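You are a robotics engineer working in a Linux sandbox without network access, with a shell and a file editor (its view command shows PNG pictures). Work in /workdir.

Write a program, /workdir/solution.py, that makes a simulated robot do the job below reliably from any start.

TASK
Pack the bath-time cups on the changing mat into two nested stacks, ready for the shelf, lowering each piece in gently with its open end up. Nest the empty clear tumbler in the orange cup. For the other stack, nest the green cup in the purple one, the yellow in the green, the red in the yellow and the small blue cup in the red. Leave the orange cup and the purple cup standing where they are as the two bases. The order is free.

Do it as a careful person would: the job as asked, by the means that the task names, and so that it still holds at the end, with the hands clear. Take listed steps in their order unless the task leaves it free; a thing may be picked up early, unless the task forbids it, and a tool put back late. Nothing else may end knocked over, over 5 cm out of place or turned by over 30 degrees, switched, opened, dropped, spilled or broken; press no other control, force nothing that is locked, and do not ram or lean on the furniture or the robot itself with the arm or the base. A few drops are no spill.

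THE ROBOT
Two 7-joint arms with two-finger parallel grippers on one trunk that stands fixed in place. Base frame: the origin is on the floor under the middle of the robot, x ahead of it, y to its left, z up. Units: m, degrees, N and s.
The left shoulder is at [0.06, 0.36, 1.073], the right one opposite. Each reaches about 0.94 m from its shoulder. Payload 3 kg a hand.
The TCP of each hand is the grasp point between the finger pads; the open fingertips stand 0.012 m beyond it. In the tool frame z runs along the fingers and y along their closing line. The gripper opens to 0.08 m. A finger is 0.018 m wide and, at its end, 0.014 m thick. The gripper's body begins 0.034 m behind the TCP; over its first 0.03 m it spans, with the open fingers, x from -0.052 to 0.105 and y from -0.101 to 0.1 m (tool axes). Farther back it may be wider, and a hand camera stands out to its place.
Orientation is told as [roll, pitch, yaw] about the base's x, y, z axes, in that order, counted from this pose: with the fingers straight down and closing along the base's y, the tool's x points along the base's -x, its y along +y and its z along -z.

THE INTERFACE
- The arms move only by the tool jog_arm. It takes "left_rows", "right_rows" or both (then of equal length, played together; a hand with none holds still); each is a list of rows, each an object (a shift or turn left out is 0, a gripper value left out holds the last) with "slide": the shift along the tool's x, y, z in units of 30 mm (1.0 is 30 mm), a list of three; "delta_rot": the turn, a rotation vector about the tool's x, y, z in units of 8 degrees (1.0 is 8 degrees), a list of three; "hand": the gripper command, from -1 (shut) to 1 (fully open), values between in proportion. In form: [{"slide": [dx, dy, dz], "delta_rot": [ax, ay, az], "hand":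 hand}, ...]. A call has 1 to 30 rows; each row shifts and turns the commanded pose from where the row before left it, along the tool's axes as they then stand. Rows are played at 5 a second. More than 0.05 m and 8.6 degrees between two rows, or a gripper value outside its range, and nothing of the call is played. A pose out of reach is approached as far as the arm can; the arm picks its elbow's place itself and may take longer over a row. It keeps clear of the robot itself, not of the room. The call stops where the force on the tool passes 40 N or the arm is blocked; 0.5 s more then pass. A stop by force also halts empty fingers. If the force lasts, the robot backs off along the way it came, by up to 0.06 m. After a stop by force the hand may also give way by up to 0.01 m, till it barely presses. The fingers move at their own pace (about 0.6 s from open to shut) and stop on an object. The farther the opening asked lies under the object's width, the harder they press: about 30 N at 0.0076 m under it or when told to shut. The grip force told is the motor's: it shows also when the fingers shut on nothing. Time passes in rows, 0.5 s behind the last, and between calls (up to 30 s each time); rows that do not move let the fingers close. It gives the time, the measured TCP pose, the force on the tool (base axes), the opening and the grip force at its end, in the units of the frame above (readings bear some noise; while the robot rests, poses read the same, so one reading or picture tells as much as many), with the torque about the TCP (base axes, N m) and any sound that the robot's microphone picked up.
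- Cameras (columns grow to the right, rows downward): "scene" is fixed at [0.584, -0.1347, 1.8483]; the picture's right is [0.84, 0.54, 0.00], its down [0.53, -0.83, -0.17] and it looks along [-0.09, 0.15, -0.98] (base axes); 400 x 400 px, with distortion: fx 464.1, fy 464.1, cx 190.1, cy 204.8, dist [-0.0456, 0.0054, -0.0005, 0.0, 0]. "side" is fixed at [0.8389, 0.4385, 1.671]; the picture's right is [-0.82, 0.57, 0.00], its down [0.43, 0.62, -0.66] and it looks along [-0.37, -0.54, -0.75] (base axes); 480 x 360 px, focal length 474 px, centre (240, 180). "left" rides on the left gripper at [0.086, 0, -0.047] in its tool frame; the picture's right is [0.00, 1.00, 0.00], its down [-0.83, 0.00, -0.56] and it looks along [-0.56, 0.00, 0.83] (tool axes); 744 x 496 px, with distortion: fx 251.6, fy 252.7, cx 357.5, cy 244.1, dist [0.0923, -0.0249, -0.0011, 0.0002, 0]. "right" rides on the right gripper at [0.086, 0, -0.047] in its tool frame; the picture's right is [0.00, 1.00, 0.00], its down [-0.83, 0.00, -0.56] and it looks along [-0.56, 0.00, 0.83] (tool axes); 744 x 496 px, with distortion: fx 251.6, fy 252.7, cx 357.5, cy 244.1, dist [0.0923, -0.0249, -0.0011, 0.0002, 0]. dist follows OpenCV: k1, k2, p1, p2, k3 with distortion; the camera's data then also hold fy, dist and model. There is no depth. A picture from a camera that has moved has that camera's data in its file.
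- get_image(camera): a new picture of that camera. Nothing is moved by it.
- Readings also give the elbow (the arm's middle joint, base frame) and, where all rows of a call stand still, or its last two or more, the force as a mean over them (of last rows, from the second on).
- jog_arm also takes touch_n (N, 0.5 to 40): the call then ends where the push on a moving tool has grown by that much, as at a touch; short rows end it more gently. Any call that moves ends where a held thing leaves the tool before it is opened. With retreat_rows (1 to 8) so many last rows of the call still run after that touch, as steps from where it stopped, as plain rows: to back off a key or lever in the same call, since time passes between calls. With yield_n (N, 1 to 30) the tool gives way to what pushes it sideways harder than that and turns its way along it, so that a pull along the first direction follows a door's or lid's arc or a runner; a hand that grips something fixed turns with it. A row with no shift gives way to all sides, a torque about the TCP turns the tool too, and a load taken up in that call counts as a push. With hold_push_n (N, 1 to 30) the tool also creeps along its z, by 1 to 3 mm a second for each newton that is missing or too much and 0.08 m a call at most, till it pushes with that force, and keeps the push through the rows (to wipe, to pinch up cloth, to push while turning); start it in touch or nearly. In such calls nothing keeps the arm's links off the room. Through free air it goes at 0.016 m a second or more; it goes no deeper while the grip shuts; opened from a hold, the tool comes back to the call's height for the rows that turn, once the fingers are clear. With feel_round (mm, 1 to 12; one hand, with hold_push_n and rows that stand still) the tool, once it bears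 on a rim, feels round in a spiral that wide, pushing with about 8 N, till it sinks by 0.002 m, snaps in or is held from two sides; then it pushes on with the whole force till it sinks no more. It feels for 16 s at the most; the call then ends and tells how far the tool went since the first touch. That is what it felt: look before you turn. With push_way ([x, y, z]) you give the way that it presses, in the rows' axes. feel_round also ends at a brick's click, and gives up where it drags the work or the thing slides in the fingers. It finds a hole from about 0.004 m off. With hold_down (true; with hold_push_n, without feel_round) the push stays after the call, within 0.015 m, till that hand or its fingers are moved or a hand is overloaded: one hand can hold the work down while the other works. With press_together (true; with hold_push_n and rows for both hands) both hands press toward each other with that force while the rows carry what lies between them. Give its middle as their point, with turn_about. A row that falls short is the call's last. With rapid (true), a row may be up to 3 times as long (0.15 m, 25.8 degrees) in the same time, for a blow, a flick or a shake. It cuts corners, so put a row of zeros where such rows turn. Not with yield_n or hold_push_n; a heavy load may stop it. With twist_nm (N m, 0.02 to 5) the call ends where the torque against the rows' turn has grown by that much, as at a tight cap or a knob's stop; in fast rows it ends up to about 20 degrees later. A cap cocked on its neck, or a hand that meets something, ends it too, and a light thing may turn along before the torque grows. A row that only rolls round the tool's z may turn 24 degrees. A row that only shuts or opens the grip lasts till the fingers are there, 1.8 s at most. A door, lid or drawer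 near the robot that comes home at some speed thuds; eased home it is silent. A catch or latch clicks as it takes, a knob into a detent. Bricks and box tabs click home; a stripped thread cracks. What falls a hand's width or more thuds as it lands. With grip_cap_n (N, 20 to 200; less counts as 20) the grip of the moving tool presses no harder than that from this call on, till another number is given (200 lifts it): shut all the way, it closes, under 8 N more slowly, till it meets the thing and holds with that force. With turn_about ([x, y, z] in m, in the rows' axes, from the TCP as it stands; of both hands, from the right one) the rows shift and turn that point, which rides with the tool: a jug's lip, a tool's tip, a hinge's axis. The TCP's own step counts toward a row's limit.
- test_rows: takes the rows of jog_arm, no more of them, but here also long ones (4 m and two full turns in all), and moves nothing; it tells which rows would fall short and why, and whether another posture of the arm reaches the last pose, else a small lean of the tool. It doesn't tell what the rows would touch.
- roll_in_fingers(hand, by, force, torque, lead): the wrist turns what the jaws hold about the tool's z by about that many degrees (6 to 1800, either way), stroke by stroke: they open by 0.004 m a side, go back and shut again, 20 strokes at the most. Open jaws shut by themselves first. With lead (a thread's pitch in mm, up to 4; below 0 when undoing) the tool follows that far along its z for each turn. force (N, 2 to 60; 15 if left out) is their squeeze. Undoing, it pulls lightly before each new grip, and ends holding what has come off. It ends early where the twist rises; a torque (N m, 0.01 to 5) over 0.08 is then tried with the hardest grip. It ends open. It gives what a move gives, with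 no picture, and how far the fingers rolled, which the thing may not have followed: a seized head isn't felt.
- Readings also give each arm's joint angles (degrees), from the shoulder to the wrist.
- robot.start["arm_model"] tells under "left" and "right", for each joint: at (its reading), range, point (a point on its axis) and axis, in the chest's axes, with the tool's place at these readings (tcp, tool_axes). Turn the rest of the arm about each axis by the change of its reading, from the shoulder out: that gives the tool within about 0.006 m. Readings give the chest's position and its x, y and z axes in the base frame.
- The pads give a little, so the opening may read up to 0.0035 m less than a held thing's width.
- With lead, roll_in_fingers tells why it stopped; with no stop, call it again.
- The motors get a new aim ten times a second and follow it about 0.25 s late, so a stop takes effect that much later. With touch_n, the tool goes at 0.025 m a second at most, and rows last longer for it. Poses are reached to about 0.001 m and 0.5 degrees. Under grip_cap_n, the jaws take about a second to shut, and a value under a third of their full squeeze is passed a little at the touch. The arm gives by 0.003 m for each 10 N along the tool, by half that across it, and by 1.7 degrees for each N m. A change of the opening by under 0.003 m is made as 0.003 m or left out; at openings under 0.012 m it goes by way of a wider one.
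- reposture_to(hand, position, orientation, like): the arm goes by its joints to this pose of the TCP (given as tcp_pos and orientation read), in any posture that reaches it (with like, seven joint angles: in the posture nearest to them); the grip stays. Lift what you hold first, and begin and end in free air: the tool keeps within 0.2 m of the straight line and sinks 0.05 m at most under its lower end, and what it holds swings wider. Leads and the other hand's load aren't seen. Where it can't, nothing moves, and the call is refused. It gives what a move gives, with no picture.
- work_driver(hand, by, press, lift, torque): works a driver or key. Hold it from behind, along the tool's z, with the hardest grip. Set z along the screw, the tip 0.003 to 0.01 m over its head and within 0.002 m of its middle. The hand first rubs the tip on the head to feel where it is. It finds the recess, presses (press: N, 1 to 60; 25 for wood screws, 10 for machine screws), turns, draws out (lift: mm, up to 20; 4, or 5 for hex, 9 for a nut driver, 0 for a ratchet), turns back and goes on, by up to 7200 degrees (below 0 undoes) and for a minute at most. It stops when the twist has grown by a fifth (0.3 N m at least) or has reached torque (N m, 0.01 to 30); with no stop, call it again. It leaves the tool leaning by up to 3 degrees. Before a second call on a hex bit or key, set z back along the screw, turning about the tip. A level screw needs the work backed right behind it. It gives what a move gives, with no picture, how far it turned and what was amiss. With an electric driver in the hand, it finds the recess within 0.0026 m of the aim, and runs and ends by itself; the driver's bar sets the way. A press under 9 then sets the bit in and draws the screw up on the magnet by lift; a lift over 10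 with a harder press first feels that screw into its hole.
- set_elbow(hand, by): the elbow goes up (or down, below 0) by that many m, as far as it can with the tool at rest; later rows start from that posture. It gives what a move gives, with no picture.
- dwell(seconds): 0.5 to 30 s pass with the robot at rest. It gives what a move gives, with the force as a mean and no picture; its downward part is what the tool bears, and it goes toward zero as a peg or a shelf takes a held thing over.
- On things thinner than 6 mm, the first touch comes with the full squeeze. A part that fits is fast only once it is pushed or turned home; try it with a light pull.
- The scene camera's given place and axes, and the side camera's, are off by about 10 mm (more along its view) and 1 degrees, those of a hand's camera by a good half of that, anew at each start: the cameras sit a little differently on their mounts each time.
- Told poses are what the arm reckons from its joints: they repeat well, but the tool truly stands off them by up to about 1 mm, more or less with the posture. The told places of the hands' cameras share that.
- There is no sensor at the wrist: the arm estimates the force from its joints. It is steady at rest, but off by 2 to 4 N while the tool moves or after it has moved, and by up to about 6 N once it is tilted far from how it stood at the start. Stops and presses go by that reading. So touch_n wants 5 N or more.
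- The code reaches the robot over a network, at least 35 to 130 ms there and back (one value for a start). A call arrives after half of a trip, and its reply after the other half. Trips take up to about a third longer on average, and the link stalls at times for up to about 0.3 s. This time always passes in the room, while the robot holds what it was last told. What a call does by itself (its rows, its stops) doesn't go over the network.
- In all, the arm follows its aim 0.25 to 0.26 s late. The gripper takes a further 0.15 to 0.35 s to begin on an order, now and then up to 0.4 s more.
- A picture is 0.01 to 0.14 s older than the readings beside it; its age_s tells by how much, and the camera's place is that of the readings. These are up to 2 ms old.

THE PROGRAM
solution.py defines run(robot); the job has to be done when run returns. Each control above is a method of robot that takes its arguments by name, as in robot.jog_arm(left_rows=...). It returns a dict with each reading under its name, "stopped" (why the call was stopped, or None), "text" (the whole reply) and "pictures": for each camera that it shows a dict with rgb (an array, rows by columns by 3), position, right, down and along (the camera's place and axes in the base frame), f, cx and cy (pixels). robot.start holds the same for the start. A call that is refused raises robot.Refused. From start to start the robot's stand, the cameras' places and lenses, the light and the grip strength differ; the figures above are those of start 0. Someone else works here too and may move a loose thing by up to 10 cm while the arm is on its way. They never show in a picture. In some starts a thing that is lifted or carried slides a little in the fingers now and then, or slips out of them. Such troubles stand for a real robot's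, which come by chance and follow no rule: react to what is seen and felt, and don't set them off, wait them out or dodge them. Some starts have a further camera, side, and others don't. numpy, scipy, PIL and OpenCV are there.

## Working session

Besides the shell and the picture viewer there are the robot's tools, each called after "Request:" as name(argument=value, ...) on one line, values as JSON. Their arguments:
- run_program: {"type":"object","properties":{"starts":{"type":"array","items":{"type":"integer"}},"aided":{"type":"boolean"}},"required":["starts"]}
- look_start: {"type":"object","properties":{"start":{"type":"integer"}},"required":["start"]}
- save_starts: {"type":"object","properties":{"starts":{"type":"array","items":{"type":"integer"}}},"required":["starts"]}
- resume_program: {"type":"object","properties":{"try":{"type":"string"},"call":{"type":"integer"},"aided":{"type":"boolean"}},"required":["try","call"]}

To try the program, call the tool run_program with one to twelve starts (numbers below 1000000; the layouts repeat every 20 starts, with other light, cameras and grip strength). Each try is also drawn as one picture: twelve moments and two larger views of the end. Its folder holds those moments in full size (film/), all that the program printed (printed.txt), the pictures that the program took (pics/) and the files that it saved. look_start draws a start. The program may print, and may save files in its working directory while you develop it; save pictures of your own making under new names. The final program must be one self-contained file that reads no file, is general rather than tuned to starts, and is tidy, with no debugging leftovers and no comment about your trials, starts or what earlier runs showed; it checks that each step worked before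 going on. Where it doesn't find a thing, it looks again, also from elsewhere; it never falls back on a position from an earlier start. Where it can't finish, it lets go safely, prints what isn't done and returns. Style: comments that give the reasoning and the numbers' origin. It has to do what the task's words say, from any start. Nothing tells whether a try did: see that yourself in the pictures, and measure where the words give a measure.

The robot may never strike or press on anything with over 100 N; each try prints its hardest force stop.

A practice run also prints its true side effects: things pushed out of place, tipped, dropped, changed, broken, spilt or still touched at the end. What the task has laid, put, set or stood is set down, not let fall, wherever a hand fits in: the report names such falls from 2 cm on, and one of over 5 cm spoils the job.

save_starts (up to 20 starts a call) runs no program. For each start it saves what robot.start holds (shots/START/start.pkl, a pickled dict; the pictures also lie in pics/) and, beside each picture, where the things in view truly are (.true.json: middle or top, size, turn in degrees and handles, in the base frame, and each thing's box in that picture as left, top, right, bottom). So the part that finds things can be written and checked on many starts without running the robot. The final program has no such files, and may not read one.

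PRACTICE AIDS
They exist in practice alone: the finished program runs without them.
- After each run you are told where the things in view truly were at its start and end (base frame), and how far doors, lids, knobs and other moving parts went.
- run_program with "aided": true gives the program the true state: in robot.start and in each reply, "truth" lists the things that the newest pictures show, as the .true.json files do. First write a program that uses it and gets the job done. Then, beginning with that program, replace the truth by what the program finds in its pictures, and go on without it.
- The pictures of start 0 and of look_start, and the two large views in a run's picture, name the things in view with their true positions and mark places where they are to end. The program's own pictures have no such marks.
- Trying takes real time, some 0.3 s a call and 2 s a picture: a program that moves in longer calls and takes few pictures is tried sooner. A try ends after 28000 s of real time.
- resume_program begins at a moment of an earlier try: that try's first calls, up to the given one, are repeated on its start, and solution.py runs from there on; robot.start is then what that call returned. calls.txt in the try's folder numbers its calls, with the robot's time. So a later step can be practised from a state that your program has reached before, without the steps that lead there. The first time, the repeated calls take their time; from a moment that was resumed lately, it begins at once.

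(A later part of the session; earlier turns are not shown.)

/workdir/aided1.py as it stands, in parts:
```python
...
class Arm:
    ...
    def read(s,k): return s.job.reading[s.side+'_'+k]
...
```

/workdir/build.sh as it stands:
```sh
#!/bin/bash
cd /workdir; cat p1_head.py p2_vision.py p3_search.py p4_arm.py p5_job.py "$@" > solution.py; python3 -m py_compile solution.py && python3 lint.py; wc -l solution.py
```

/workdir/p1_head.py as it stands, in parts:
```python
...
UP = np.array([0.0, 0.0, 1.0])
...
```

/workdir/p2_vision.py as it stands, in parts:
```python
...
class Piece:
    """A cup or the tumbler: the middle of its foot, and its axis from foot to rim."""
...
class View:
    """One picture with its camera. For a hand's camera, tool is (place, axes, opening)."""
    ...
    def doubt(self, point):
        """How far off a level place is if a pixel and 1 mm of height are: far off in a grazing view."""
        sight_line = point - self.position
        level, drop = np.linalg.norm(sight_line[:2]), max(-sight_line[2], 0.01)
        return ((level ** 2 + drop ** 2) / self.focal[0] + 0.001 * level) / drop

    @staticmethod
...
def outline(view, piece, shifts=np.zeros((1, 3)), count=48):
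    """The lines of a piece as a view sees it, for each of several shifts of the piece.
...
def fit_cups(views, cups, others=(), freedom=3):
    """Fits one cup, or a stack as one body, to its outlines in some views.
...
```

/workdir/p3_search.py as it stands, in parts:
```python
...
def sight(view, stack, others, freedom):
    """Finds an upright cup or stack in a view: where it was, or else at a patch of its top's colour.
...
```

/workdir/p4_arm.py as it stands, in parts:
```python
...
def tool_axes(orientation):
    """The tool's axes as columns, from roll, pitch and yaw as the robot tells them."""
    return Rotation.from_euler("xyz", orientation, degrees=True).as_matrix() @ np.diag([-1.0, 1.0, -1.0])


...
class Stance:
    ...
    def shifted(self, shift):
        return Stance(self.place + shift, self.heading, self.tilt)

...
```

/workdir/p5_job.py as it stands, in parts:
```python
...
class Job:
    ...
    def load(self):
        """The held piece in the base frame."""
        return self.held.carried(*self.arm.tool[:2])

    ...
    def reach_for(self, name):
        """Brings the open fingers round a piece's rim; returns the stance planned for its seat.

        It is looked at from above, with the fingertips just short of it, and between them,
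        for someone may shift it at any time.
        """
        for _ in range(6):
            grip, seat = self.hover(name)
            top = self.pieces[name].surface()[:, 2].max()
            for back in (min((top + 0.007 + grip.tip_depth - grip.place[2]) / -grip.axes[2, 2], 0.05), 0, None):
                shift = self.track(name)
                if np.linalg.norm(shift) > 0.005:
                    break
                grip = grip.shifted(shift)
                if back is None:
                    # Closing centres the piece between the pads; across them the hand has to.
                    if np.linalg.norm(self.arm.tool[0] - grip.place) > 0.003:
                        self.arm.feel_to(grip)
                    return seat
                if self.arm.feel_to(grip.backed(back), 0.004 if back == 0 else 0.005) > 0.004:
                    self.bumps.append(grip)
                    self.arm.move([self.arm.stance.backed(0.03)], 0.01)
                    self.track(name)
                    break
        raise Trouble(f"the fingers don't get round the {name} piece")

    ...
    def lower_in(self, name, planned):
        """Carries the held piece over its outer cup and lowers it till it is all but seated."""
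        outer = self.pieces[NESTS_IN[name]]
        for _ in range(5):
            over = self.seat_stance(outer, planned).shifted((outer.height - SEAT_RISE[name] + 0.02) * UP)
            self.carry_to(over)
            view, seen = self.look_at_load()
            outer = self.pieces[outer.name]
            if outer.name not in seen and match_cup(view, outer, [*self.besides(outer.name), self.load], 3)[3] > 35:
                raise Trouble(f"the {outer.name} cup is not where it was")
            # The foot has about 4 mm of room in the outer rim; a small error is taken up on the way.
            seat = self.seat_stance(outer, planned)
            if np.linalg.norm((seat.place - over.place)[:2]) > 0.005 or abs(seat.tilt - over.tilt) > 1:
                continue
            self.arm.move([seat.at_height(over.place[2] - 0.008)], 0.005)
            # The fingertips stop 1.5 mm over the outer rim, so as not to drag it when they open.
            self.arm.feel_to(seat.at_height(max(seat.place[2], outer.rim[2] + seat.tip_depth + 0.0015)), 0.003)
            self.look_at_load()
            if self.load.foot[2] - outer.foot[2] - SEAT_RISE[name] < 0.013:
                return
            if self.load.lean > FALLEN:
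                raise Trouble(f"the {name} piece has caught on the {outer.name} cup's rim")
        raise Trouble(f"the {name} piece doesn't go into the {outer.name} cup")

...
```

```bash
cd /workdir && awk '/see_to \[ green/{exit} {print}' runs/020_start114/log.txt | tail -62 | grep -E "TRUE|jog|-> \[<|hold|lower_in|!!" | sed 's/  */ /g; s/E \[.*//' | cut -c1-110 | uniq
python3 - <<'E'
def edit(f,pairs):
    s=open(f).read()
    for a,b in pairs:
        assert s.count(a)==1,(f,a,s.count(a))
        s=s.replace(a,b)
    open(f,'w').write(s)
edit('/workdir/p5_job.py',[('''        for someone may shift it at any time.
        """
''','''        for someone may shift it at any time.
        """
        # Views differ by 3 mm on a cup's place, and by 7 mm on the tumbler's when they are nearly level.
        moved = 0.012 if name == "tumbler" else 0.005
'''),
('''                if np.linalg.norm(shift) > 0.005:
                    break
''','''                if np.linalg.norm(shift) > moved:
                    break
'''),
('''            # The fingertips stop 1.5 mm over the outer rim, so as not to drag it when they open.
''','''            # The fingertips stop over the outer rim, so as not to drag it when they open: its height is
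            # known to 2 mm and theirs to 1 mm. The piece then has about 8 mm left to settle.
'''),
("seat.tip_depth + 0.0015)","seat.tip_depth + 0.003)"),
("SEAT_RISE[name] < 0.013:","SEAT_RISE[name] < 0.015:")])
E
```

```text
 -> [<tumbler [0.6287, -0.0875, 0.928] lean 0> 0.3188] (0.1s)
 jog 84.9 10 <S [0.6275, -0.0878, 1.0303] h-40 t55> gap 0.0799 0.1 
 -> [<tumbler [0.6312, -0.089, 0.928] lean 0> 0.3035] (0.1s)
 jog 85.9 1 <S [0.6314, -0.0895, 1.0313] h-40 t55> gap 0.0799 0.1 
 jog 87.7 1 <S [0.6314, -0.0894, 1.0314] h-40 t55> gap 0.0629 17.7 
 hold [ <tumbler [0.6312, -0.089, 0.928] lean 0>]
 jog 88.9 3 <S [0.6316, -0.0892, 1.0564] h-40 t54> gap 0.0629 17.4 
 TRUE tumbler foot [0.63, -0.089, 0.9545] tilt 0
 hold [ <tumbler [0.6301, -0.0869, 0.9527] lean 1>]
 lower_in [ tumbler <S [0.8954, -0.0094, 1.036] h-40 t55>]
 jog 93.4 17 <S [0.8978, -0.0121, 1.0925] h-40 t55> gap 0.0629 17.4 
 TRUE tumbler foot [0.897, -0.012, 0.9905] tilt 0
 hold [ <tumbler [0.897, -0.0102, 0.9888] lean 0>]
 jog 94.8 2 <S [0.8972, -0.0104, 1.0845] h-40 t55> gap 0.0629 17.5 
 jog 98.6 16 <S [0.8973, -0.011, 1.0365] h-40 t55> gap 0.0629 18.1 
 TRUE tumbler foot [0.896, -0.011, 0.9345] tilt 0
 TRUE orange foot [0.892, -0.01, 0.929] tilt 0
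 hold [ <tumbler [0.8978, -0.0109, 0.9347] lean 0>]
 jog 100.0 1 <S [0.8973, -0.011, 1.0368] h-40 t55> gap 0.0791 0.0 
 jog 101.5 5 <S [0.8653, 0.0155, 1.0664] h-40 t55> gap 0.0791 0.0 
 -> [<tumbler [0.8988, -0.0105, 0.933] lean 0> 0.2388] (0.1s)
```

```bash
cd /workdir && for d in runs/009_* runs/013_* runs/017_* runs/020_*; do [ -f $d/log.txt ] && echo -n "$(basename $d | cut -d_ -f2 | tr -d start):$(grep -m1 -E 'hold \[ <' $d/log.txt | sed -E 's/.*, (0\.9[0-9]*)\] lean.*/\1/') "; done; echo
```

```text
20:0.929 21:0.9283 22:0.929 24:0.9287 26:0.9287 27:0.928 28:0.9289 30:0.9286 31:0.9293 34:0.9295 37:0.9289 39:0.9289 40:0.9283 41:0.9289 42:0.9292 43:0.928 44:0.9286 45:0.9289 46:0.9288 47:0.928 48:0.9294 50:0.9279 51:0.9289 54:0.9292 62:0.9287 63:0.928 64:0.9282 74:0.9289 107:0.9275 114:0.928 
```

```bash
cd /workdir && cat > t_doubt.py <<'E'
import pickle, sys, re
exec(''.join(open(f).read() for f in 'p1_head.py p2_vision.py p3_search.py p4_arm.py p5_job.py'.split()))
W = {'orange': .083, 'purple': .076, 'green': .069, 'yellow': .062, 'red': .055, 'blue': .048}
rows=[]
for run in sys.argv[1:]:
    D=pickle.load(open(f'runs/{run}/data.pkl','rb'))
    floor=float(re.search(r'hold \[ <\w+ \[[^,]*, [^,]*, ([\d.]+)\]',open(f'runs/{run}/log.txt').read()).group(1))
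    mount=[d['mount'] for d in D if d['mount'] is not None][0]; true={}
    for i,d in enumerate(D):
        for t in d['truth'] or []:
            if t['name']=='stacking cup': true[min(W,key=lambda n:abs(W[n]-max(t['size'])))]=np.array(t['centre'])-0.02*UP
        r,s=d['reading'],d['side']
        v=View(d['pic'],mount,(np.array(r[s+'_tcp_pos']),tool_axes(r[s+'_orientation']),r[s+'_finger_gap']))
        P={n:Piece(n,f+(floor-0.929)*UP) for n,f in true.items()}
        for n,p in P.items():
            if abs(true[n][2]-0.929)>0.002 or any(o is not p and np.linalg.norm((o.foot-p.foot)[:2])<0.02 for o in P.values()): continue
            c=sight(v,[p],[o for o in P.values() if o is not p],2)
            if c: rows.append((v.doubt(c[0].middle),np.linalg.norm(c[0].foot-p.foot),run,i,n))
a=np.array([r[:2] for r in rows])
for lo,hi in ((0,.001),(.001,.002),(.002,.003),(.003,.005),(.005,.008),(.008,.012),(.012,1)):
    m=(a[:,0]>=lo)&(a[:,0]<hi)
    if m.any(): print(lo,hi,m.sum(),'err mm med/95/max',np.round(1000*np.percentile(a[m,1],[50,95,100]),1),'max ratio',np.round((a[m,1]/np.hypot(a[m,0],0.002)).max(),1))
print([(round(r[0],4),round(r[1],4),*r[2:]) for r in sorted(rows,key=lambda r:-r[1]/np.hypot(r[0],.002))[:8]])
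E
python3 t_doubt.py 020_start114 020_start107 013_start51 013_start54 013_start40 013_start43 013_start47 013_start50
```

```text
0 0.001 17 err mm med/95/max [0.6 0.8 0.8] max ratio 0.4
0.001 0.002 290 err mm med/95/max [0.7 1.7 3.8] max ratio 1.4
0.002 0.003 228 err mm med/95/max [0.9 2.1 3.1] max ratio 1.0
0.003 0.005 144 err mm med/95/max [1.3 3.4 6.5] max ratio 1.4
0.005 0.008 47 err mm med/95/max [3.9 6.8 7. ] max ratio 1.0
0.008 0.012 12 err mm med/95/max [ 7.7 15.2 16.5] max ratio 1.6
0.012 1 16 err mm med/95/max [18.9 28.9 31.6] max ratio 2.0
[(np.float64(0.0132), np.float64(0.0266), '013_start51', 9, 'orange'), (np.float64(0.0139), np.float64(0.0223), '020_start114', 18, 'orange'), (np.float64(0.0103), np.float64(0.0165), '020_start114', 22, 'purple'), (np.float64(0.0211), np.float64(0.0316), '020_start114', 22, 'orange'), (np.float64(0.0137), np.float64(0.0197), '020_start114', 5, 'orange'), (np.float64(0.0018), np.float64(0.0038), '020_start114', 32, 'purple'), (np.float64(0.0041), np.float64(0.0065), '020_start114', 31, 'green'), (np.float64(0.0138), np.float64(0.0195), '020_start114', 21, 'orange')]
```

```bash
cd /workdir && python3 - <<'E'
s=open('p2_vision.py').read()
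a='''        """How far off a level place is if a pixel and 1 mm of height are: far off in a grazing view."""
        sight_line = point - self.position
        level, drop = np.linalg.norm(sight_line[:2]), max(-sight_line[2], 0.01)
        return ((level ** 2 + drop ** 2) / self.focal[0] + 0.001 * level) / drop
'''
b='''        """How far off a place on the mat is, if a pixel and 1 mm of height are."""
        sight_line = point - self.position
        level, drop = np.linalg.norm(sight_line[:2]), max(-sight_line[2], 0.01)
        doubt = ((level ** 2 + drop ** 2) / self.focal[0] + 0.001 * level) / drop
        # A grazing view fixes the outline itself poorly, too: at 10 mm the error is twice that.
        return doubt * (1 + doubt / 0.01)
'''
assert a in s
open('p2_vision.py','w').write(s.replace(a,b))
E
python3 t_doubt.py 020_start114 020_start107 013_start51 013_start54 | head -7; ./build.sh devlog.py
```

```text
0 0.001 1 err mm med/95/max [0.4 0.4 0.4] max ratio 0.2
0.001 0.002 84 err mm med/95/max [0.7 1.6 2.3] max ratio 0.9
0.002 0.003 78 err mm med/95/max [0.8 2.2 3.8] max ratio 1.3
0.003 0.005 107 err mm med/95/max [1.3 3.1 3.7] max ratio 0.8
0.005 0.008 35 err mm med/95/max [1.1 4.1 6.5] max ratio 1.0
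0.008 0.012 39 err mm med/95/max [4.2 6.9 7. ] max ratio 0.7
0.012 1 31 err mm med/95/max [ 9.9 27.3 31.6] max ratio 0.9
1419 solution.py
```

Request:
run_program(starts=[114,107,131,134,137,121,124,120], aided=true)

```text
start 114: the program ran to its end; ended at 155 s after 135 calls; force stops 0; side effects: none; picture: runs/021_start114/film.png
truly, at the start (base frame, m): toothbrush glass middle [0.63, -0.09, 0.982], turned -90.0 degrees; stacking cup middle [0.89, -0.01, 0.949], turned -90.0 degrees; stacking cup middle [0.75, 0.09, 0.949], turned -90.0 degrees; stacking cup middle [0.77, -0.01, 0.949], turned -90.0 degrees; stacking cup middle [0.75, -0.11, 0.949], turned -90.0 degrees; stacking cup middle [0.64, 0.07, 0.949], turned -90.0 degrees; stacking cup middle [0.65, -0.01, 0.949], turned -90.0 degrees
truly, at the end (base frame, m): toothbrush glass middle [0.893, -0.009, 0.986], turned -90.0 degrees; stacking cup middle [0.89, -0.01, 0.949], turned -90.0 degrees; stacking cup middle [0.77, -0.01, 0.959], turned -140.0 degrees; stacking cup middle [0.77, -0.01, 0.949], turned -90.0 degrees; stacking cup middle [0.77, -0.01, 0.969], turned -111.0 degrees; stacking cup middle [0.77, -0.01, 0.978], turned -80.0 degrees; stacking cup middle [0.77, -0.01, 0.988], turned -90.0 degrees; wash corner light switch middle [0.336, -0.453, 1.12], turned to 7.0 degrees (shut -7.0, open 7.0); laundry light switch middle [0.336, -0.489, 1.12], turned to 7.0 degrees (shut -7.0, open 7.0); changing mat middle [0.898, -0.007, 0.949], turned -87.0 degrees
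truly, parts that move: washing machine start button slides from 0 (shut) to 2 (open) mm: -0 at the start, -0 to -0 on the way, -0 at the end; baby powder flip cap turns from 0 (shut) to 150 (open) degrees: -0 at the start, -0 to -0 on the way, -0 at the end; cold water stop valve handle turns from 0 (shut) to 90 (open) degrees: 90 at the start, 90 to 90 on the way, 90 at the end; water heater stop valve handle turns from 0 (shut) to 90 (open) degrees: 90 at the start, 90 to 90 on the way, 90 at the end; baby lotion flip cap turns from 0 (shut) to 150 (open) degrees: -0 at the start, -0 to -0 on the way, -0 at the end; wash corner light switch turns from -7 (shut) to 7 (open) degrees: 7 at the start, 7 to 7 on the way, 7 at the end; laundry light switch turns from -7 (shut) to 7 (open) degrees: 7 at the start, 7 to 7 on the way, 7 at the end
Both stacks are nested.

start 107: the program ran to its end; ended at 165 s after 136 calls; force stops 0; side effects: none; picture: runs/021_start107/film.png
truly, at the start (base frame, m): toothbrush glass middle [0.28, -0.49, 0.982], turned -90.0 degrees; stacking cup middle [0.54, -0.41, 0.949], turned -90.0 degrees; stacking cup middle [0.4, -0.31, 0.949], turned -90.0 degrees; stacking cup middle [0.42, -0.41, 0.949], turned -90.0 degrees; stacking cup middle [0.4, -0.51, 0.949], turned -90.0 degrees; stacking cup middle [0.29, -0.33, 0.949], turned -90.0 degrees; stacking cup middle [0.3, -0.41, 0.949], turned -90.0 degrees; changing mat middle [0.548, -0.407, 0.949], turned -87.0 degrees; toothpaste dispenser tongue middle [0.892, -0.078, 1.206], slid to -0.0 (shut 0.0, open 0.016)
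truly, at the end (base frame, m): toothbrush glass middle [0.542, -0.414, 0.986], turned -91.0 degrees; stacking cup middle [0.54, -0.41, 0.949], turned -90.0 degrees; stacking cup middle [0.42, -0.41, 0.959], turned -78.0 degrees; stacking cup middle [0.42, -0.41, 0.949], turned -90.0 degrees; stacking cup middle [0.42, -0.41, 0.969], turned -89.0 degrees; stacking cup middle [0.42, -0.41, 0.978], turned -90.0 degrees; stacking cup middle [0.42, -0.41, 0.988], turned -90.0 degrees; changing mat middle [0.548, -0.407, 0.949], turned -87.0 degrees; lid middle [0.54, -0.782, 0.983], turned -90.0 degrees; patterned hand towel middle [0.53, 0.65, 1.201], its own corners [[0.404, 0.651, 1.012], [0.661, 0.637, 1.016], [0.655, 0.644, 1.045], [0.405, 0.656, 1.049]], 5% lying open
truly, parts that move: toothpaste dispenser tongue slides from 0 (shut) to 16 (open) mm: -0 at the start, -0 to -0 on the way, -0 at the end; basin tap lever turns from 0 (shut) to 22 (open) degrees: -0 at the start, -0 to -0 on the way, -0 at the end; basin tap heat collar turns from -45 (shut) to 45 (open) degrees: 0 at the start, 0 to 0 on the way, 0 at the end; baby powder flip cap turns from 0 (shut) to 150 (open) degrees: -0 at the start, -0 to -0 on the way, -0 at the end
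Both stacks are nested.

start 131: the program ran to its end; ended at 534 s after 477 calls; force stops 0; side effects: none; picture: runs/021_start131/film.png
truly, at the start (base frame, m): toothbrush glass middle [0.63, -0.09, 0.982], turned -90.0 degrees; stacking cup middle [0.89, -0.01, 0.949], turned -90.0 degrees; stacking cup middle [0.75, 0.09, 0.949], turned -90.0 degrees; stacking cup middle [0.77, -0.01, 0.949], turned -90.0 degrees; stacking cup middle [0.75, -0.11, 0.949], turned -90.0 degrees; stacking cup middle [0.64, 0.07, 0.949], turned -90.0 degrees; stacking cup middle [0.65, -0.01, 0.949], turned -90.0 degrees
truly, at the end (base frame, m): toothbrush glass middle [0.892, -0.01, 0.986], turned -85.0 degrees; stacking cup middle [0.89, -0.01, 0.949], turned -90.0 degrees; stacking cup middle [0.771, -0.01, 0.959], turned -140.0 degrees; stacking cup middle [0.771, -0.01, 0.949], turned -90.0 degrees; stacking cup middle [0.771, -0.009, 0.969], turned -105.0 degrees; stacking cup middle [0.771, -0.009, 0.978], turned -79.0 degrees; stacking cup middle [0.771, -0.009, 0.988], turned -90.0 degrees; wash corner light switch middle [0.337, -0.453, 1.12], turned to 7.0 degrees (shut -7.0, open 7.0); changing mat middle [0.898, -0.007, 0.949], turned -87.0 degrees
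truly, parts that move: baby powder flip cap turns from 0 (shut) to 150 (open) degrees: -0 at the start, -0 to -0 on the way, -0 at the end; water heater stop valve handle turns from 0 (shut) to 90 (open) degrees: 90 at the start, 90 to 90 on the way, 90 at the end; cold water stop valve handle turns from 0 (shut) to 90 (open) degrees: 90 at the start, 90 to 90 on the way, 90 at the end; baby lotion flip cap turns from 0 (shut) to 150 (open) degrees: -0 at the start, -0 to -0 on the way, -0 at the end; wash corner light switch turns from -7 (shut) to 7 (open) degrees: 7 at the start, 7 to 7 on the way, 7 at the end
the hand didn't arrive: stopped in row 4 (left hand): the held thing left the tool; the commanded pose is now the measured one
the tumbler piece is not in the fingers
the yellow piece is not where it was
the yellow piece is not where it was
the yellow piece is not where it was
the yellow piece is not where it was
the yellow piece is not where it was
the yellow piece is not where it was
the yellow piece is not where it was
the yellow piece is not where it was
the yellow piece is not where it was
the yellow piece is not where it was
the yellow piece is not where it was
the yellow piece is not where it was
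the yellow piece is not where it was
the red piece is not where it was
the red piece is not where it was
Both stacks are nested.

start 134: the program ran to its end; ended at 154 s after 135 calls; force stops 0; side effects: none; picture: runs/021_start134/film.png
truly, at the start (base frame, m): toothbrush glass middle [0.63, -0.09, 0.982], turned -90.0 degrees; stacking cup middle [0.89, -0.01, 0.949], turned -90.0 degrees; stacking cup middle [0.75, 0.09, 0.949], turned -90.0 degrees; stacking cup middle [0.77, -0.01, 0.949], turned -90.0 degrees; stacking cup middle [0.75, -0.11, 0.949], turned -90.0 degrees; stacking cup middle [0.64, 0.07, 0.949], turned -90.0 degrees; stacking cup middle [0.65, -0.01, 0.949], turned -90.0 degrees; water heater stop valve handle middle [0.953, -0.376, 1.231], turned to 90.0 degrees (shut 0.0, open 90.0); lid middle [0.89, -0.382, 0.983], turned -90.0 degrees
truly, at the end (base frame, m): toothbrush glass middle [0.894, -0.009, 0.986], turned -90.0 degrees; stacking cup middle [0.89, -0.01, 0.949], turned -90.0 degrees; stacking cup middle [0.77, -0.01, 0.959], turned -141.0 degrees; stacking cup middle [0.77, -0.01, 0.949], turned -90.0 degrees; stacking cup middle [0.77, -0.01, 0.969], turned -110.0 degrees; stacking cup middle [0.77, -0.01, 0.978], turned -76.0 degrees; stacking cup middle [0.77, -0.01, 0.988], turned -92.0 degrees; wash corner light switch middle [0.337, -0.453, 1.12], turned to 7.0 degrees (shut -7.0, open 7.0); laundry light switch middle [0.337, -0.489, 1.12], turned to 7.0 degrees (shut -7.0, open 7.0); changing mat middle [0.898, -0.007, 0.949], turned -87.0 degrees
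truly, parts that move: water heater stop valve handle turns from 0 (shut) to 90 (open) degrees: 90 at the start, 90 to 90 on the way, 90 at the end; washing machine start button slides from 0 (shut) to 2 (open) mm: -0 at the start, -0 to -0 on the way, -0 at the end; baby powder flip cap turns from 0 (shut) to 150 (open) degrees: -0 at the start, -0 to -0 on the way, -0 at the end; cold water stop valve handle turns from 0 (shut) to 90 (open) degrees: 90 at the start, 90 to 90 on the way, 90 at the end; baby lotion flip cap turns from 0 (shut) to 150 (open) degrees: -0 at the start, -0 to -0 on the way, -0 at the end; wash corner light switch turns from -7 (shut) to 7 (open) degrees: 7 at the start, 7 to 7 on the way, 7 at the end; laundry light switch turns from -7 (shut) to 7 (open) degrees: 7 at the start, 7 to 7 on the way, 7 at the end
Both stacks are nested.

start 137: the program ran to its end; ended at 164 s after 140 calls; force stops 0; side effects: none; picture: runs/021_start137/film.png
truly, at the start (base frame, m): toothbrush glass middle [0.63, -0.09, 0.982], turned -90.0 degrees; stacking cup middle [0.89, -0.01, 0.949], turned -90.0 degrees; stacking cup middle [0.75, 0.09, 0.949], turned -90.0 degrees; stacking cup middle [0.77, -0.01, 0.949], turned -90.0 degrees; stacking cup middle [0.75, -0.11, 0.949], turned -90.0 degrees; stacking cup middle [0.64, 0.07, 0.949], turned -90.0 degrees; stacking cup middle [0.65, -0.01, 0.949], turned -90.0 degrees; water heater stop valve handle middle [0.953, -0.376, 1.231], turned to 90.0 degrees (shut 0.0, open 90.0); lid middle [0.89, -0.382, 0.983], turned -90.0 degrees; barrier cream tub middle [0.89, -0.382, 0.94], turned -90.0 degrees
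truly, at the end (base frame, m): toothbrush glass middle [0.89, -0.009, 0.986], turned -89.0 degrees; stacking cup middle [0.89, -0.01, 0.949], turned -90.0 degrees; stacking cup middle [0.77, -0.01, 0.959], turned -140.0 degrees; stacking cup middle [0.77, -0.01, 0.949], turned -90.0 degrees; stacking cup middle [0.77, -0.01, 0.969], turned -111.0 degrees; stacking cup middle [0.77, -0.01, 0.978], turned -80.0 degrees; stacking cup middle [0.77, -0.01, 0.988], turned -90.0 degrees; wash corner light switch middle [0.337, -0.453, 1.12], turned to 7.0 degrees (shut -7.0, open 7.0); laundry light switch middle [0.337, -0.489, 1.12], turned to 7.0 degrees (shut -7.0, open 7.0); changing mat middle [0.898, -0.007, 0.949], turned -87.0 degrees
truly, parts that move: water heater stop valve handle turns from 0 (shut) to 90 (open) degrees: 90 at the start, 90 to 90 on the way, 90 at the end; washing machine start button slides from 0 (shut) to 2 (open) mm: -0 at the start, -0 to -0 on the way, -0 at the end; baby powder flip cap turns from 0 (shut) to 150 (open) degrees: -0 at the start, -0 to -0 on the way, -0 at the end; cold water stop valve handle turns from 0 (shut) to 90 (open) degrees: 90 at the start, 90 to 90 on the way, 90 at the end; baby lotion flip cap turns from 0 (shut) to 150 (open) degrees: -0 at the start, -0 to -0 on the way, -0 at the end; wash corner light switch turns from -7 (shut) to 7 (open) degrees: 7 at the start, 7 to 7 on the way, 7 at the end; laundry light switch turns from -7 (shut) to 7 (open) degrees: 7 at the start, 7 to 7 on the way, 7 at the end
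Both stacks are nested.

start 121: the program ran to its end; ended at 157 s after 136 calls; force stops 0; side effects: none; picture: runs/021_start121/film.png
truly, at the start (base frame, m): toothbrush glass middle [0.28, -0.49, 0.982], turned -90.0 degrees; stacking cup middle [0.54, -0.41, 0.949], turned -90.0 degrees; stacking cup middle [0.4, -0.31, 0.949], turned -90.0 degrees; stacking cup middle [0.42, -0.41, 0.949], turned -90.0 degrees; stacking cup middle [0.4, -0.51, 0.949], turned -90.0 degrees; stacking cup middle [0.29, -0.33, 0.949], turned -90.0 degrees; stacking cup middle [0.3, -0.41, 0.949], turned -90.0 degrees; changing mat middle [0.548, -0.407, 0.949], turned -87.0 degrees; lid middle [0.54, -0.782, 0.983], turned -90.0 degrees; face serum pump middle [0.881, 0.005, 1.083], slid to -0.0 (shut 0.0, open 0.014)
truly, at the end (base frame, m): toothbrush glass middle [0.542, -0.41, 0.986], turned -90.0 degrees; stacking cup middle [0.54, -0.41, 0.949], turned -90.0 degrees; stacking cup middle [0.42, -0.41, 0.959], turned -90.0 degrees; stacking cup middle [0.42, -0.41, 0.949], turned -90.0 degrees; stacking cup middle [0.421, -0.41, 0.968], turned -90.0 degrees; stacking cup middle [0.421, -0.41, 0.978], turned -91.0 degrees; stacking cup middle [0.421, -0.41, 0.988], turned -90.0 degrees; changing mat middle [0.548, -0.407, 0.949], turned -87.0 degrees; basin tap lever middle [0.754, 0.258, 1.071], turned to -0.0 degrees (shut 0.0, open 22.0); basin stopper middle [0.6, 0.283, 0.857], slid to 0.014 (shut 0.0, open 0.014); basin tap heat collar middle [0.765, 0.258, 1.047], turned to 0.0 degrees (shut -45.0, open 45.0); lid middle [0.54, -0.782, 0.983], turned -90.0 degrees
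truly, parts that move: face serum pump slides from 0 (shut) to 14 (open) mm: -0 at the start, -0 to -0 on the way, -0 at the end; basin tap lever turns from 0 (shut) to 22 (open) degrees: -0 at the start, -0 to -0 on the way, -0 at the end; basin tap heat collar turns from -45 (shut) to 45 (open) degrees: 0 at the start, 0 to 0 on the way, 0 at the end; basin stopper slides from 0 (shut) to 14 (open) mm: 14 at the start, 14 to 14 on the way, 14 at the end
Both stacks are nested.

start 124: the program ran to its end; ended at 343 s after 226 calls; force stops 0; side effects: none; picture: runs/021_start124/film.png
truly, at the start (base frame, m): toothbrush glass middle [0.28, -0.49, 0.982], turned -90.0 degrees; stacking cup middle [0.54, -0.41, 0.949], turned -90.0 degrees; stacking cup middle [0.4, -0.31, 0.949], turned -90.0 degrees; stacking cup middle [0.42, -0.41, 0.949], turned -90.0 degrees; stacking cup middle [0.4, -0.51, 0.949], turned -90.0 degrees; stacking cup middle [0.29, -0.33, 0.949], turned -90.0 degrees; stacking cup middle [0.3, -0.41, 0.949], turned -90.0 degrees; changing mat middle [0.548, -0.407, 0.949], turned -87.0 degrees; lid middle [0.54, -0.782, 0.983], turned -90.0 degrees; toothpaste dispenser tongue middle [0.892, -0.078, 1.206], slid to -0.0 (shut 0.0, open 0.016); baby powder flip cap middle [0.669, -0.7, 1.014], turned to -0.0 degrees (shut 0.0, open 150.0); cold water stop valve handle middle [0.651, -0.776, 1.023], turned to 90.0 degrees (shut 0.0, open 90.0); face serum pump middle [0.881, 0.004, 1.083], slid to -0.0 (shut 0.0, open 0.014)
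truly, at the end (base frame, m): toothbrush glass middle [0.543, -0.412, 0.986], turned 41.0 degrees; stacking cup middle [0.54, -0.41, 0.949], turned -90.0 degrees; stacking cup middle [0.421, -0.411, 0.959], turned -90.0 degrees; stacking cup middle [0.421, -0.411, 0.949], turned -90.0 degrees; stacking cup middle [0.421, -0.411, 0.968], turned -90.0 degrees; stacking cup middle [0.421, -0.411, 0.978], turned -93.0 degrees; stacking cup middle [0.422, -0.411, 0.988], turned -90.0 degrees; changing mat middle [0.548, -0.407, 0.949], turned -87.0 degrees; basin tap lever middle [0.754, 0.258, 1.071], turned to -0.0 degrees (shut 0.0, open 22.0); lid middle [0.54, -0.782, 0.983], turned -90.0 degrees
truly, parts that move: toothpaste dispenser tongue slides from 0 (shut) to 16 (open) mm: -0 at the start, -0 to -0 on the way, -0 at the end; baby powder flip cap turns from 0 (shut) to 150 (open) degrees: -0 at the start, -0 to -0 on the way, -0 at the end; cold water stop valve handle turns from 0 (shut) to 90 (open) degrees: 90 at the start, 90 to 90 on the way, 90 at the end; face serum pump slides from 0 (shut) to 14 (open) mm: -0 at the start, -0 to -0 on the way, -0 at the end; basin tap lever turns from 0 (shut) to 22 (open) degrees: -0 at the start, -0 to -0 on the way, -0 at the end; basin tap heat collar turns from -45 (shut) to 45 (open) degrees: 0 at the start, 0 to 0 on the way, 0 at the end
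the hand didn't arrive: stopped in row 4 (right hand): the held thing left the tool; the commanded pose is now the measured one
the tumbler piece is not in the fingers
Both stacks are nested.

start 120: the program ran to its end; ended at 155 s after 135 calls; force stops 0; side effects: none; picture: runs/021_start120/film.png
truly, at the start (base frame, m): toothbrush glass middle [0.615, -0.148, 0.982], turned -45.0 degrees; stacking cup middle [0.742, 0.092, 0.949], turned -45.0 degrees; stacking cup middle [0.573, 0.064, 0.949], turned -45.0 degrees; stacking cup middle [0.658, 0.007, 0.949], turned -45.0 degrees; stacking cup middle [0.714, -0.078, 0.949], turned -45.0 degrees; stacking cup middle [0.509, -0.028, 0.949], turned -45.0 degrees; stacking cup middle [0.573, -0.078, 0.949], turned -45.0 degrees; changing mat middle [0.746, 0.1, 0.949], turned -42.0 degrees; wash corner light switch middle [0.664, -0.613, 1.12], turned to 7.0 degrees (shut -7.0, open 7.0); laundry light switch middle [0.69, -0.638, 1.12], turned to 7.0 degrees (shut -7.0, open 7.0); detergent drawer middle [0.531, 0.064, 0.781], slid to 0.0 (shut 0.0, open 0.23)
truly, at the end (base frame, m): toothbrush glass middle [0.744, 0.091, 0.986], turned -44.0 degrees; stacking cup middle [0.742, 0.092, 0.949], turned -45.0 degrees; stacking cup middle [0.658, 0.007, 0.959], turned -44.0 degrees; stacking cup middle [0.658, 0.007, 0.949], turned -45.0 degrees; stacking cup middle [0.658, 0.007, 0.969], turned -44.0 degrees; stacking cup middle [0.658, 0.007, 0.978], turned -45.0 degrees; stacking cup middle [0.658, 0.007, 0.988], turned -45.0 degrees; changing mat middle [0.746, 0.1, 0.949], turned -42.0 degrees; detergent drawer middle [0.531, 0.064, 0.781], slid to 0.0 (shut 0.0,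 open 0.23)
truly, parts that move: wash corner light switch turns from -7 (shut) to 7 (open) degrees: 7 at the start, 7 to 7 on the way, 7 at the end; laundry light switch turns from -7 (shut) to 7 (open) degrees: 7 at the start, 7 to 7 on the way, 7 at the end; detergent drawer slides from 0 (shut) to 230 (open) mm: 0 at the start, 0 to 0 on the way, 0 at the end; washing machine program dial turns from 0 (shut) to 315 (open) degrees: 0 at the start, 0 to 0 on the way, 0 at the end; baby powder flip cap turns from 0 (shut) to 150 (open) degrees: -0 at the start, -0 to -0 on the way, -0 at the end; cold water stop valve handle turns from 0 (shut) to 90 (open) degrees: 90 at the start, 90 to 90 on the way, 90 at the end; baby lotion flip cap turns from 0 (shut) to 150 (open) degrees: -0 at the start, -0 to -0 on the way, -0 at the end
Both stacks are nested.
```

```bash
cd /workdir && grep -n "" runs/021_start131/log.txt | awk -F: '/see_to \[ yellow/{c++} c==1' | grep -E "TRUE|jog|look|!!|-> " | sed 's/  */ /g; s/E \[.*//' | cut -c1-120 | head -14; for r in 021_start131 021_start124; do echo == $r; grep -B12 -A16 -m1 "left the tool" runs/$r/log.txt | grep -E "TRUE|jog|hold|!!" | sed 's/  */ /g; s/E \[.*//' | cut -c1-120; grep -E "find_fallen|stand_up|MIDDLE" runs/$r/log.txt | sed 's/  */ /g'; done
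```

```text
231: jog 107.4 6 <S [0.7281, -0.1077, 1.0267] h-10 t20> gap 0.0797 0.1 
232: jog 108.2 1 <S [0.7283, -0.1069, 1.0268] h-10 t20> gap 0.0797 0.0 
233: -> [<S [0.7503, -0.111, 0.9658] h-10 t20> <S [0.7718, -0.0103, 0.9858] h-30 t20>] (0.3s)
235: look 26
236: -> [-0.0004, 0.0003, 0.0] (0.1s)
238: jog 110.5 8 <S [0.7423, -0.109, 0.9899] h-10 t20> gap 0.0797 0.0 
239: -> 0.0010 (0.0s)
241: look 27
242: -> [-0.0001, 0.0, 0.0] (0.1s)
244: jog 112.6 7 <S [0.7498, -0.1107, 0.9659] h-10 t20> gap 0.0797 0.0 
245: -> 0.0001 (0.0s)
247: look 28
248: !! Trouble('the yellow piece is not where it was')
250: jog 116.7 9 <S [0.7484, -0.1099, 1.1262] h-10 t20> gap 0.0797 0.1 
== 021_start131
 jog 37.9 1 <S [0.6266, -0.0869, 1.0305] h-40 t55> gap 0.0629 18.7 
 hold [ <tumbler [0.6277, -0.0882, 0.9278] lean 0>]
 jog 39.0 3 <S [0.6266, -0.087, 1.0563] h-40 t55> gap 0.0629 18.7 
 TRUE tumbler foot [0.63, -0.09, 0.9545] tilt 0
 hold [ <tumbler [0.6299, -0.0903, 0.9543] lean 2>]
 jog 41.0 17 <S [0.6563, -0.0778, 1.0865] h-40 t55> gap 0.0456 0.0 
 !! Trouble("the hand didn't arrive: stopped in row 4 (left hand): the held thing left the tool; the commanded pose is n
 jog 42.1 3 <S [0.6564, -0.0779, 1.1277] h-40 t55> gap 0.0105 0.0 
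 jog 43.7 1 <S [0.6565, -0.0777, 1.128] h-40 t55> gap 0.0799 0.2 
 jog 47.1 14 <S [0.6379, -0.0325, 1.1134] h-86 t-10> gap 0.0799 0.0 
 TRUE tumbler foot [0.631, -0.09, 0.9295] tilt 0
 jog 49.8 10 <S [0.5632, -0.0092, 1.1122] h-36 t10> gap 0.0799 0.0 
 jog 52.8 12 <S [0.6078, -0.0614, 1.1153] h23 t-15> gap 0.0799 0.0 
 jog 55.5 10 <S [0.554, -0.0001, 1.1457] h-26 t-25> gap 0.0799 0.1 
== 021_start124
 jog 47.5 1 <S [0.2794, -0.4899, 1.0154] h-30 t-15> gap 0.0624 18.2 
 hold [ <tumbler [0.278, -0.4902, 0.9274] lean 0>]
 jog 48.7 3 <S [0.2793, -0.4897, 1.0403] h-30 t-15> gap 0.0624 18.4 
 TRUE tumbler foot [0.28, -0.49, 0.9535] tilt 1
 hold [ <tumbler [0.2785, -0.4915, 0.9531] lean 1>]
 jog 50.6 17 <S [0.3142, -0.4794, 1.07] h-30 t-15> gap 0.0525 0.1 
 !! Trouble("the hand didn't arrive: stopped in row 4 (right hand): the held thing left the tool; the commanded pose is 
 jog 52.2 4 <S [0.3093, -0.495, 1.0345] h-30 t-15> gap 0.0124 0.1 
 !! Trouble('the tumbler piece is not in the fingers')
 !! Trouble('the tumbler piece is not in the fingers')
 jog 53.8 5 <S [0.3082, -0.4941, 1.1277] h-30 t-15> gap 0.0 1.7 
 jog 55.4 1 <S [0.3086, -0.4941, 1.1276] h-30 t-15> gap 0.08 0.0 
 jog 58.0 9 <S [0.306, -0.4474, 1.1127] h-75 t-10> gap 0.08 0.0 
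 TRUE tumbler MIDDL
 jog 60.9 10 <S [0.2998, -0.4724, 1.1127] h-25 t10> gap 0.08 0.0 
 TRUE tumbler MIDDLE [0.222, -0.553, 0.958] tilt 88
 find_fallen_tumbler 
 stand_up [ tumbler]
 TRUE tumbler MIDDLE [0.222, -0.554, 0.983] tilt 88
 TRUE tumbler MIDDLE [0.284, -0.52, 0.995] tilt 108
 TRUE tumbler MIDDLE [0.288, -0.52, 0.958] tilt 88
 find_fallen_tumbler 
 stand_up [ tumbler]
 TRUE tumbler MIDDLE [0.288, -0.519, 0.983] tilt 88
```

```bash
cd /workdir && cat > t_near.py <<'E'
import pickle, sys, re
exec(''.join(open(f).read() for f in 'p1_head.py p2_vision.py p3_search.py p4_arm.py p5_job.py'.split()))
W = {'orange': .083, 'purple': .076, 'green': .069, 'yellow': .062, 'red': .055, 'blue': .048}
run,idx,name=sys.argv[1],int(sys.argv[2]),sys.argv[3]
D=pickle.load(open(f'runs/{run}/data.pkl','rb')); true={}
for d in D[:idx+1]:
    for t in d['truth'] or []:
        if t['name']=='stacking cup': true[min(W,key=lambda n:abs(W[n]-max(t['size'])))]=np.array(t['centre'])-0.02*UP
r,s=d['reading'],d['side']
v=View(d['pic'],d['mount'],(np.array(r[s+'_tcp_pos']),tool_axes(r[s+'_orientation']),r[s+'_finger_gap']))
P={n:Piece(n,f-0.001*UP) for n,f in true.items()}
c,share,count=fit_cups([v],[P[name]],[o for n,o in P.items() if n!=name],2); print(share,count,c[0].foot-P[name].foot)
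img=np.ascontiguousarray(d['pic']['rgb'][...,::-1]).copy(); pal=np.array([[0,128,255],[200,0,160],[0,200,0],[0,255,255],[0,0,255],[255,100,0],[90,90,90]],np.uint8)
lab=pal[v.labels].copy()
_,px,_,sh=outline(v,P[name])
for p,k in zip(px[0].astype(int).tolist(),sh[0]):
    if k: cv2.circle(lab,p,2,(255,255,255),-1)
cv2.imwrite('view/near.png',np.hstack([img[60:,130:600],lab[60:,130:600]]))
hsv=cv2.cvtColor(v.image,cv2.COLOR_RGB2HSV)
_,px,nm,sh=outline(v,P[name]); ins=(px[0]-6*nm[0])[sh[0]].astype(int)
print(np.round(hsv[ins[:,1],ins[:,0]][::3],2).tolist())
E
python3 t_near.py 021_start131 28 yellow
```

```text
0.7719298245614035 44 [-0.00109753 -0.00048351  0.        ]
[[36.45000076293945, 0.8199999928474426, 0.3799999952316284], [37.02000045776367, 0.8399999737739563, 0.38999998569488525], [35.47999954223633, 0.8700000047683716, 0.2800000011920929], [35.52000045776367, 0.7300000190734863, 0.47999998927116394], [35.63999938964844, 0.7200000286102295, 0.5199999809265137], [37.470001220703125, 0.6600000262260437, 0.6899999976158142], [36.11000061035156, 0.800000011920929, 0.4699999988079071], [35.869998931884766, 0.8299999833106995, 0.38999998569488525], [37.279998779296875, 0.8399999737739563, 0.41999998688697815], [36.41999816894531, 0.8100000023841858, 0.4099999964237213], [36.849998474121094, 0.7799999713897705, 0.41999998688697815], [38.81999969482422, 0.7799999713897705, 0.46000000834465027], [38.56999969482422, 0.7300000190734863, 0.5199999809265137], [37.02000045776367, 0.6299999952316284, 0.6299999952316284], [40.29999923706055, 0.5699999928474426, 0.7900000214576721], [40.29999923706055, 0.6000000238418579, 0.800000011920929], [34.22999954223633, 0.6200000047683716, 0.5400000214576721], [33.06999969482422, 0.6600000262260437, 0.6299999952316284], [34.02000045776367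, 0.7099999785423279, 0.5799999833106995]]
```

View /workdir/view/near.png

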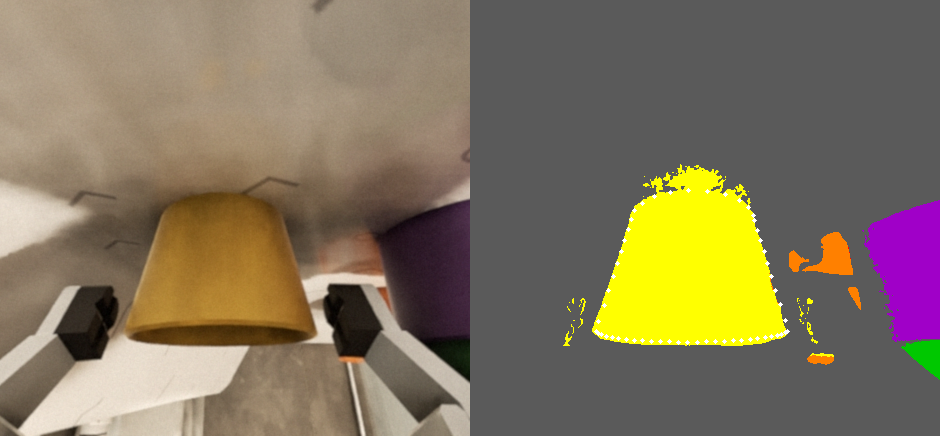

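```bash
cd /workdir && cat > t_share.py <<'E'
import pickle, sys, re, collections
exec(''.join(open(f).read() for f in 'p1_head.py p2_vision.py p3_search.py p4_arm.py p5_job.py'.split()))
W = {'orange': .083, 'purple': .076, 'green': .069, 'yellow': .062, 'red': .055, 'blue': .048}
rng=np.random.default_rng(0); out=collections.defaultdict(list); false=[]
for run in sys.argv[1:]:
    D=pickle.load(open(f'runs/{run}/data.pkl','rb'))
    floor=float(re.search(r'hold \[ <\w+ \[[^,]*, [^,]*, ([\d.]+)\]',open(f'runs/{run}/log.txt').read()).group(1))
    true={}; n_used=0
    for i,d in enumerate(D):
        for t in d['truth'] or []:
            if t['name']=='stacking cup': true[min(W,key=lambda n:abs(W[n]-max(t['size'])))]=np.array(t['centre'])-0.02*UP
        r,s=d['reading'],d['side']; tcp=np.array(r[s+'_tcp_pos'])
        if d['mount'] is None: continue
        P={n:Piece(n,f+(floor-0.929)*UP) for n,f in true.items()}
        n=min(P,key=lambda n:np.linalg.norm(P[n].rim-tcp)); p=P[n]; dist=np.linalg.norm(p.rim-tcp)
        held=d['held'] and d['held'][0]==n
        if dist>0.07 or (not held and abs(true[n][2]-0.929)>0.002) or (d['held'] and not held): continue
        n_used+=1
        if n_used>45: break
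        v=View(d['pic'],d['mount'],(tcp,tool_axes(r[s+'_orientation']),r[s+'_finger_gap']))
        others=[o for o in P.values() if o is not p]
        c,share,count=fit_cups([v],[p.shifted(np.r_[rng.normal(0,0.0008,2),0])],others,5 if held else 2)
        out[(n,'held' if held else 'at' if dist<0.012 else 'near')].append((round(share,2),count,round(1000*np.linalg.norm(c[0].rim-p.rim),1),run[4:],i))
        if not held:
            a=rng.uniform(0,7); c,share,count=fit_cups([v],[p.shifted(rng.uniform(0.005,0.03)*np.array([np.cos(a),np.sin(a),0]))],others,2)
            if np.linalg.norm(c[0].foot-p.foot)>0.004: false.append((round(share,2),count,round(1000*np.linalg.norm(c[0].foot-p.foot))))
for k in sorted(out):
    a=np.array([x[:3] for x in out[k]]); print(k,len(a),'share med',np.median(a[:,0]),'err max',a[:,2].max(),'worst',[(float(x[0]),*x[1:2],*x[3:]) for x in sorted(out[k])[:3]])
print(len(false),'false',[tuple(map(float,f)) for f in sorted(false)[::-1][:8]])
E
python3 t_share.py $(cd runs; ls -d 021_* 013_* 017_start62 017_start74 018_*)
```

```text
('blue', 'at') 27 share med 1.0 err max 2.2 worst [(0.95, 59, 'start54', 34), (0.95, 59, 'start114', 34), (0.97, 60, 'start74', 65)]
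('blue', 'held') 70 share med 1.0 err max 3.9 worst [(0.94, 16, 'start120', 37), (0.94, 17, 'start51', 39), (0.98, 40, 'start45', 35)]
('blue', 'near') 57 share med 1.0 err max 4.1 worst [(0.75, 6, 'start124', 23), (0.8, 33, 'start124', 22), (0.84, 42, 'start124', 21)]
('green', 'at') 28 share med 1.0 err max 1.7 worst [(0.79, 37, 'start107', 13), (0.85, 40, 'start131', 21), (0.87, 39, 'start74', 29)]
('green', 'held') 76 share med 1.0 err max 3.0 worst [(0.91, 20, 'start120', 16), (0.91, 20, 'start45', 16), (0.95, 18, 'start48', 18)]
('green', 'near') 58 share med 1.0 err max 1.7 worst [(0.89, 51, 'start45', 11), (0.93, 51, 'start48', 14), (0.93, 55, 'start42', 11)]
('red', 'at') 27 share med 0.98 err max 2.4 worst [(0.86, 50, 'start63', 78), (0.89, 54, 'start63', 70), (0.89, 57, 'start50', 29)]
('red', 'held') 73 share med 1.0 err max 5.7 worst [(0.83, 38, 'start41', 28), (0.92, 46, 'start50', 30), (0.94, 16, 'start63', 81)]
('red', 'near') 54 share med 1.0 err max 1.5 worst [(0.92, 57, 'start63', 68), (0.93, 57, 'start63', 69), (0.94, 61, 'start41', 26)]
('yellow', 'at') 40 share med 0.94 err max 3.5 worst [(0.35, 17, 'start63', 44), (0.42, 24, 'start131', 45), (0.43, 24, 'start131', 51)]
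('yellow', 'held') 80 share med 1.0 err max 11.4 worst [(0.31, 12, 'start63', 46), (0.56, 19, 'start63', 53), (0.57, 17, 'start64', 45)]
('yellow', 'near') 83 share med 1.0 err max 7.9 worst [(0.55, 31, 'start63', 42), (0.57, 32, 'start63', 43), (0.64, 36, 'start131', 39)]
137 false [(0.66, 37.0, 4.0), (0.64, 36.0, 19.0), (0.62, 35.0, 19.0), (0.61, 38.0, 5.0), (0.61, 34.0, 27.0), (0.61, 34.0, 27.0), (0.61, 34.0, 19.0), (0.61, 30.0, 5.0)]
```

```bash
cd /workdir && sed -i 's/^print(np.round(hsv.*/out=(px[0]+7*nm[0])[sh[0]].astype(int); f=lambda a:" ".join("%.0f,%.2f,%.2f"%tuple(x) for x in hsv[a[:,1],a[:,0]][::5]); print(f(ins)); print(f(out))/' t_near.py && python3 t_near.py 021_start131 45 yellow && cp view/near.png view/n1.png && python3 t_near.py 021_start131 39 yellow && python3 -c "
import cv2,numpy as np
cv2.imwrite('view/near.png',np.vstack([cv2.imread('view/n1.png')[:380],cv2.imread('view/near.png')[:380]]))"; grep -c "" runs/021_start131/log.txt; grep -B3 "red piece is not where" runs/021_start131/log.txt | grep look
```

```text
0.43859649122807015 25 [-0.00057284 -0.00025856  0.        ]
37,0.86,0.31 37,0.89,0.28 35,0.74,0.56 38,0.66,0.62 36,0.86,0.34 37,0.88,0.32 36,0.77,0.39 40,0.79,0.37 37,0.62,0.53 39,0.61,0.66 35,0.57,0.68 34,0.74,0.59
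34,0.04,0.85 35,0.36,0.49 36,0.18,0.68 35,0.11,0.90 32,0.17,0.69 31,0.04,0.85 34,0.42,0.49 32,0.42,0.50 33,0.27,0.30 33,0.24,0.55 32,0.28,0.37 38,0.03,0.96
0.8214285714285714 46 [-0.00050808 -0.0010776   0.        ]
36,0.84,0.41 38,0.84,0.36 37,0.81,0.42 34,0.79,0.53 35,0.83,0.46 36,0.81,0.41 36,0.74,0.41 39,0.82,0.40 39,0.68,0.60 40,0.65,0.70 37,0.49,0.76 35,0.73,0.64
138,0.00,1.01 82,0.01,1.00 41,0.02,0.97 32,0.26,0.56 39,0.03,0.97 19,0.02,0.99 33,0.39,0.49 32,0.40,0.48 33,0.28,0.28 33,0.24,0.45 32,0.26,0.36 100,0.01,1.01
1032
     look 115
     look 122
```

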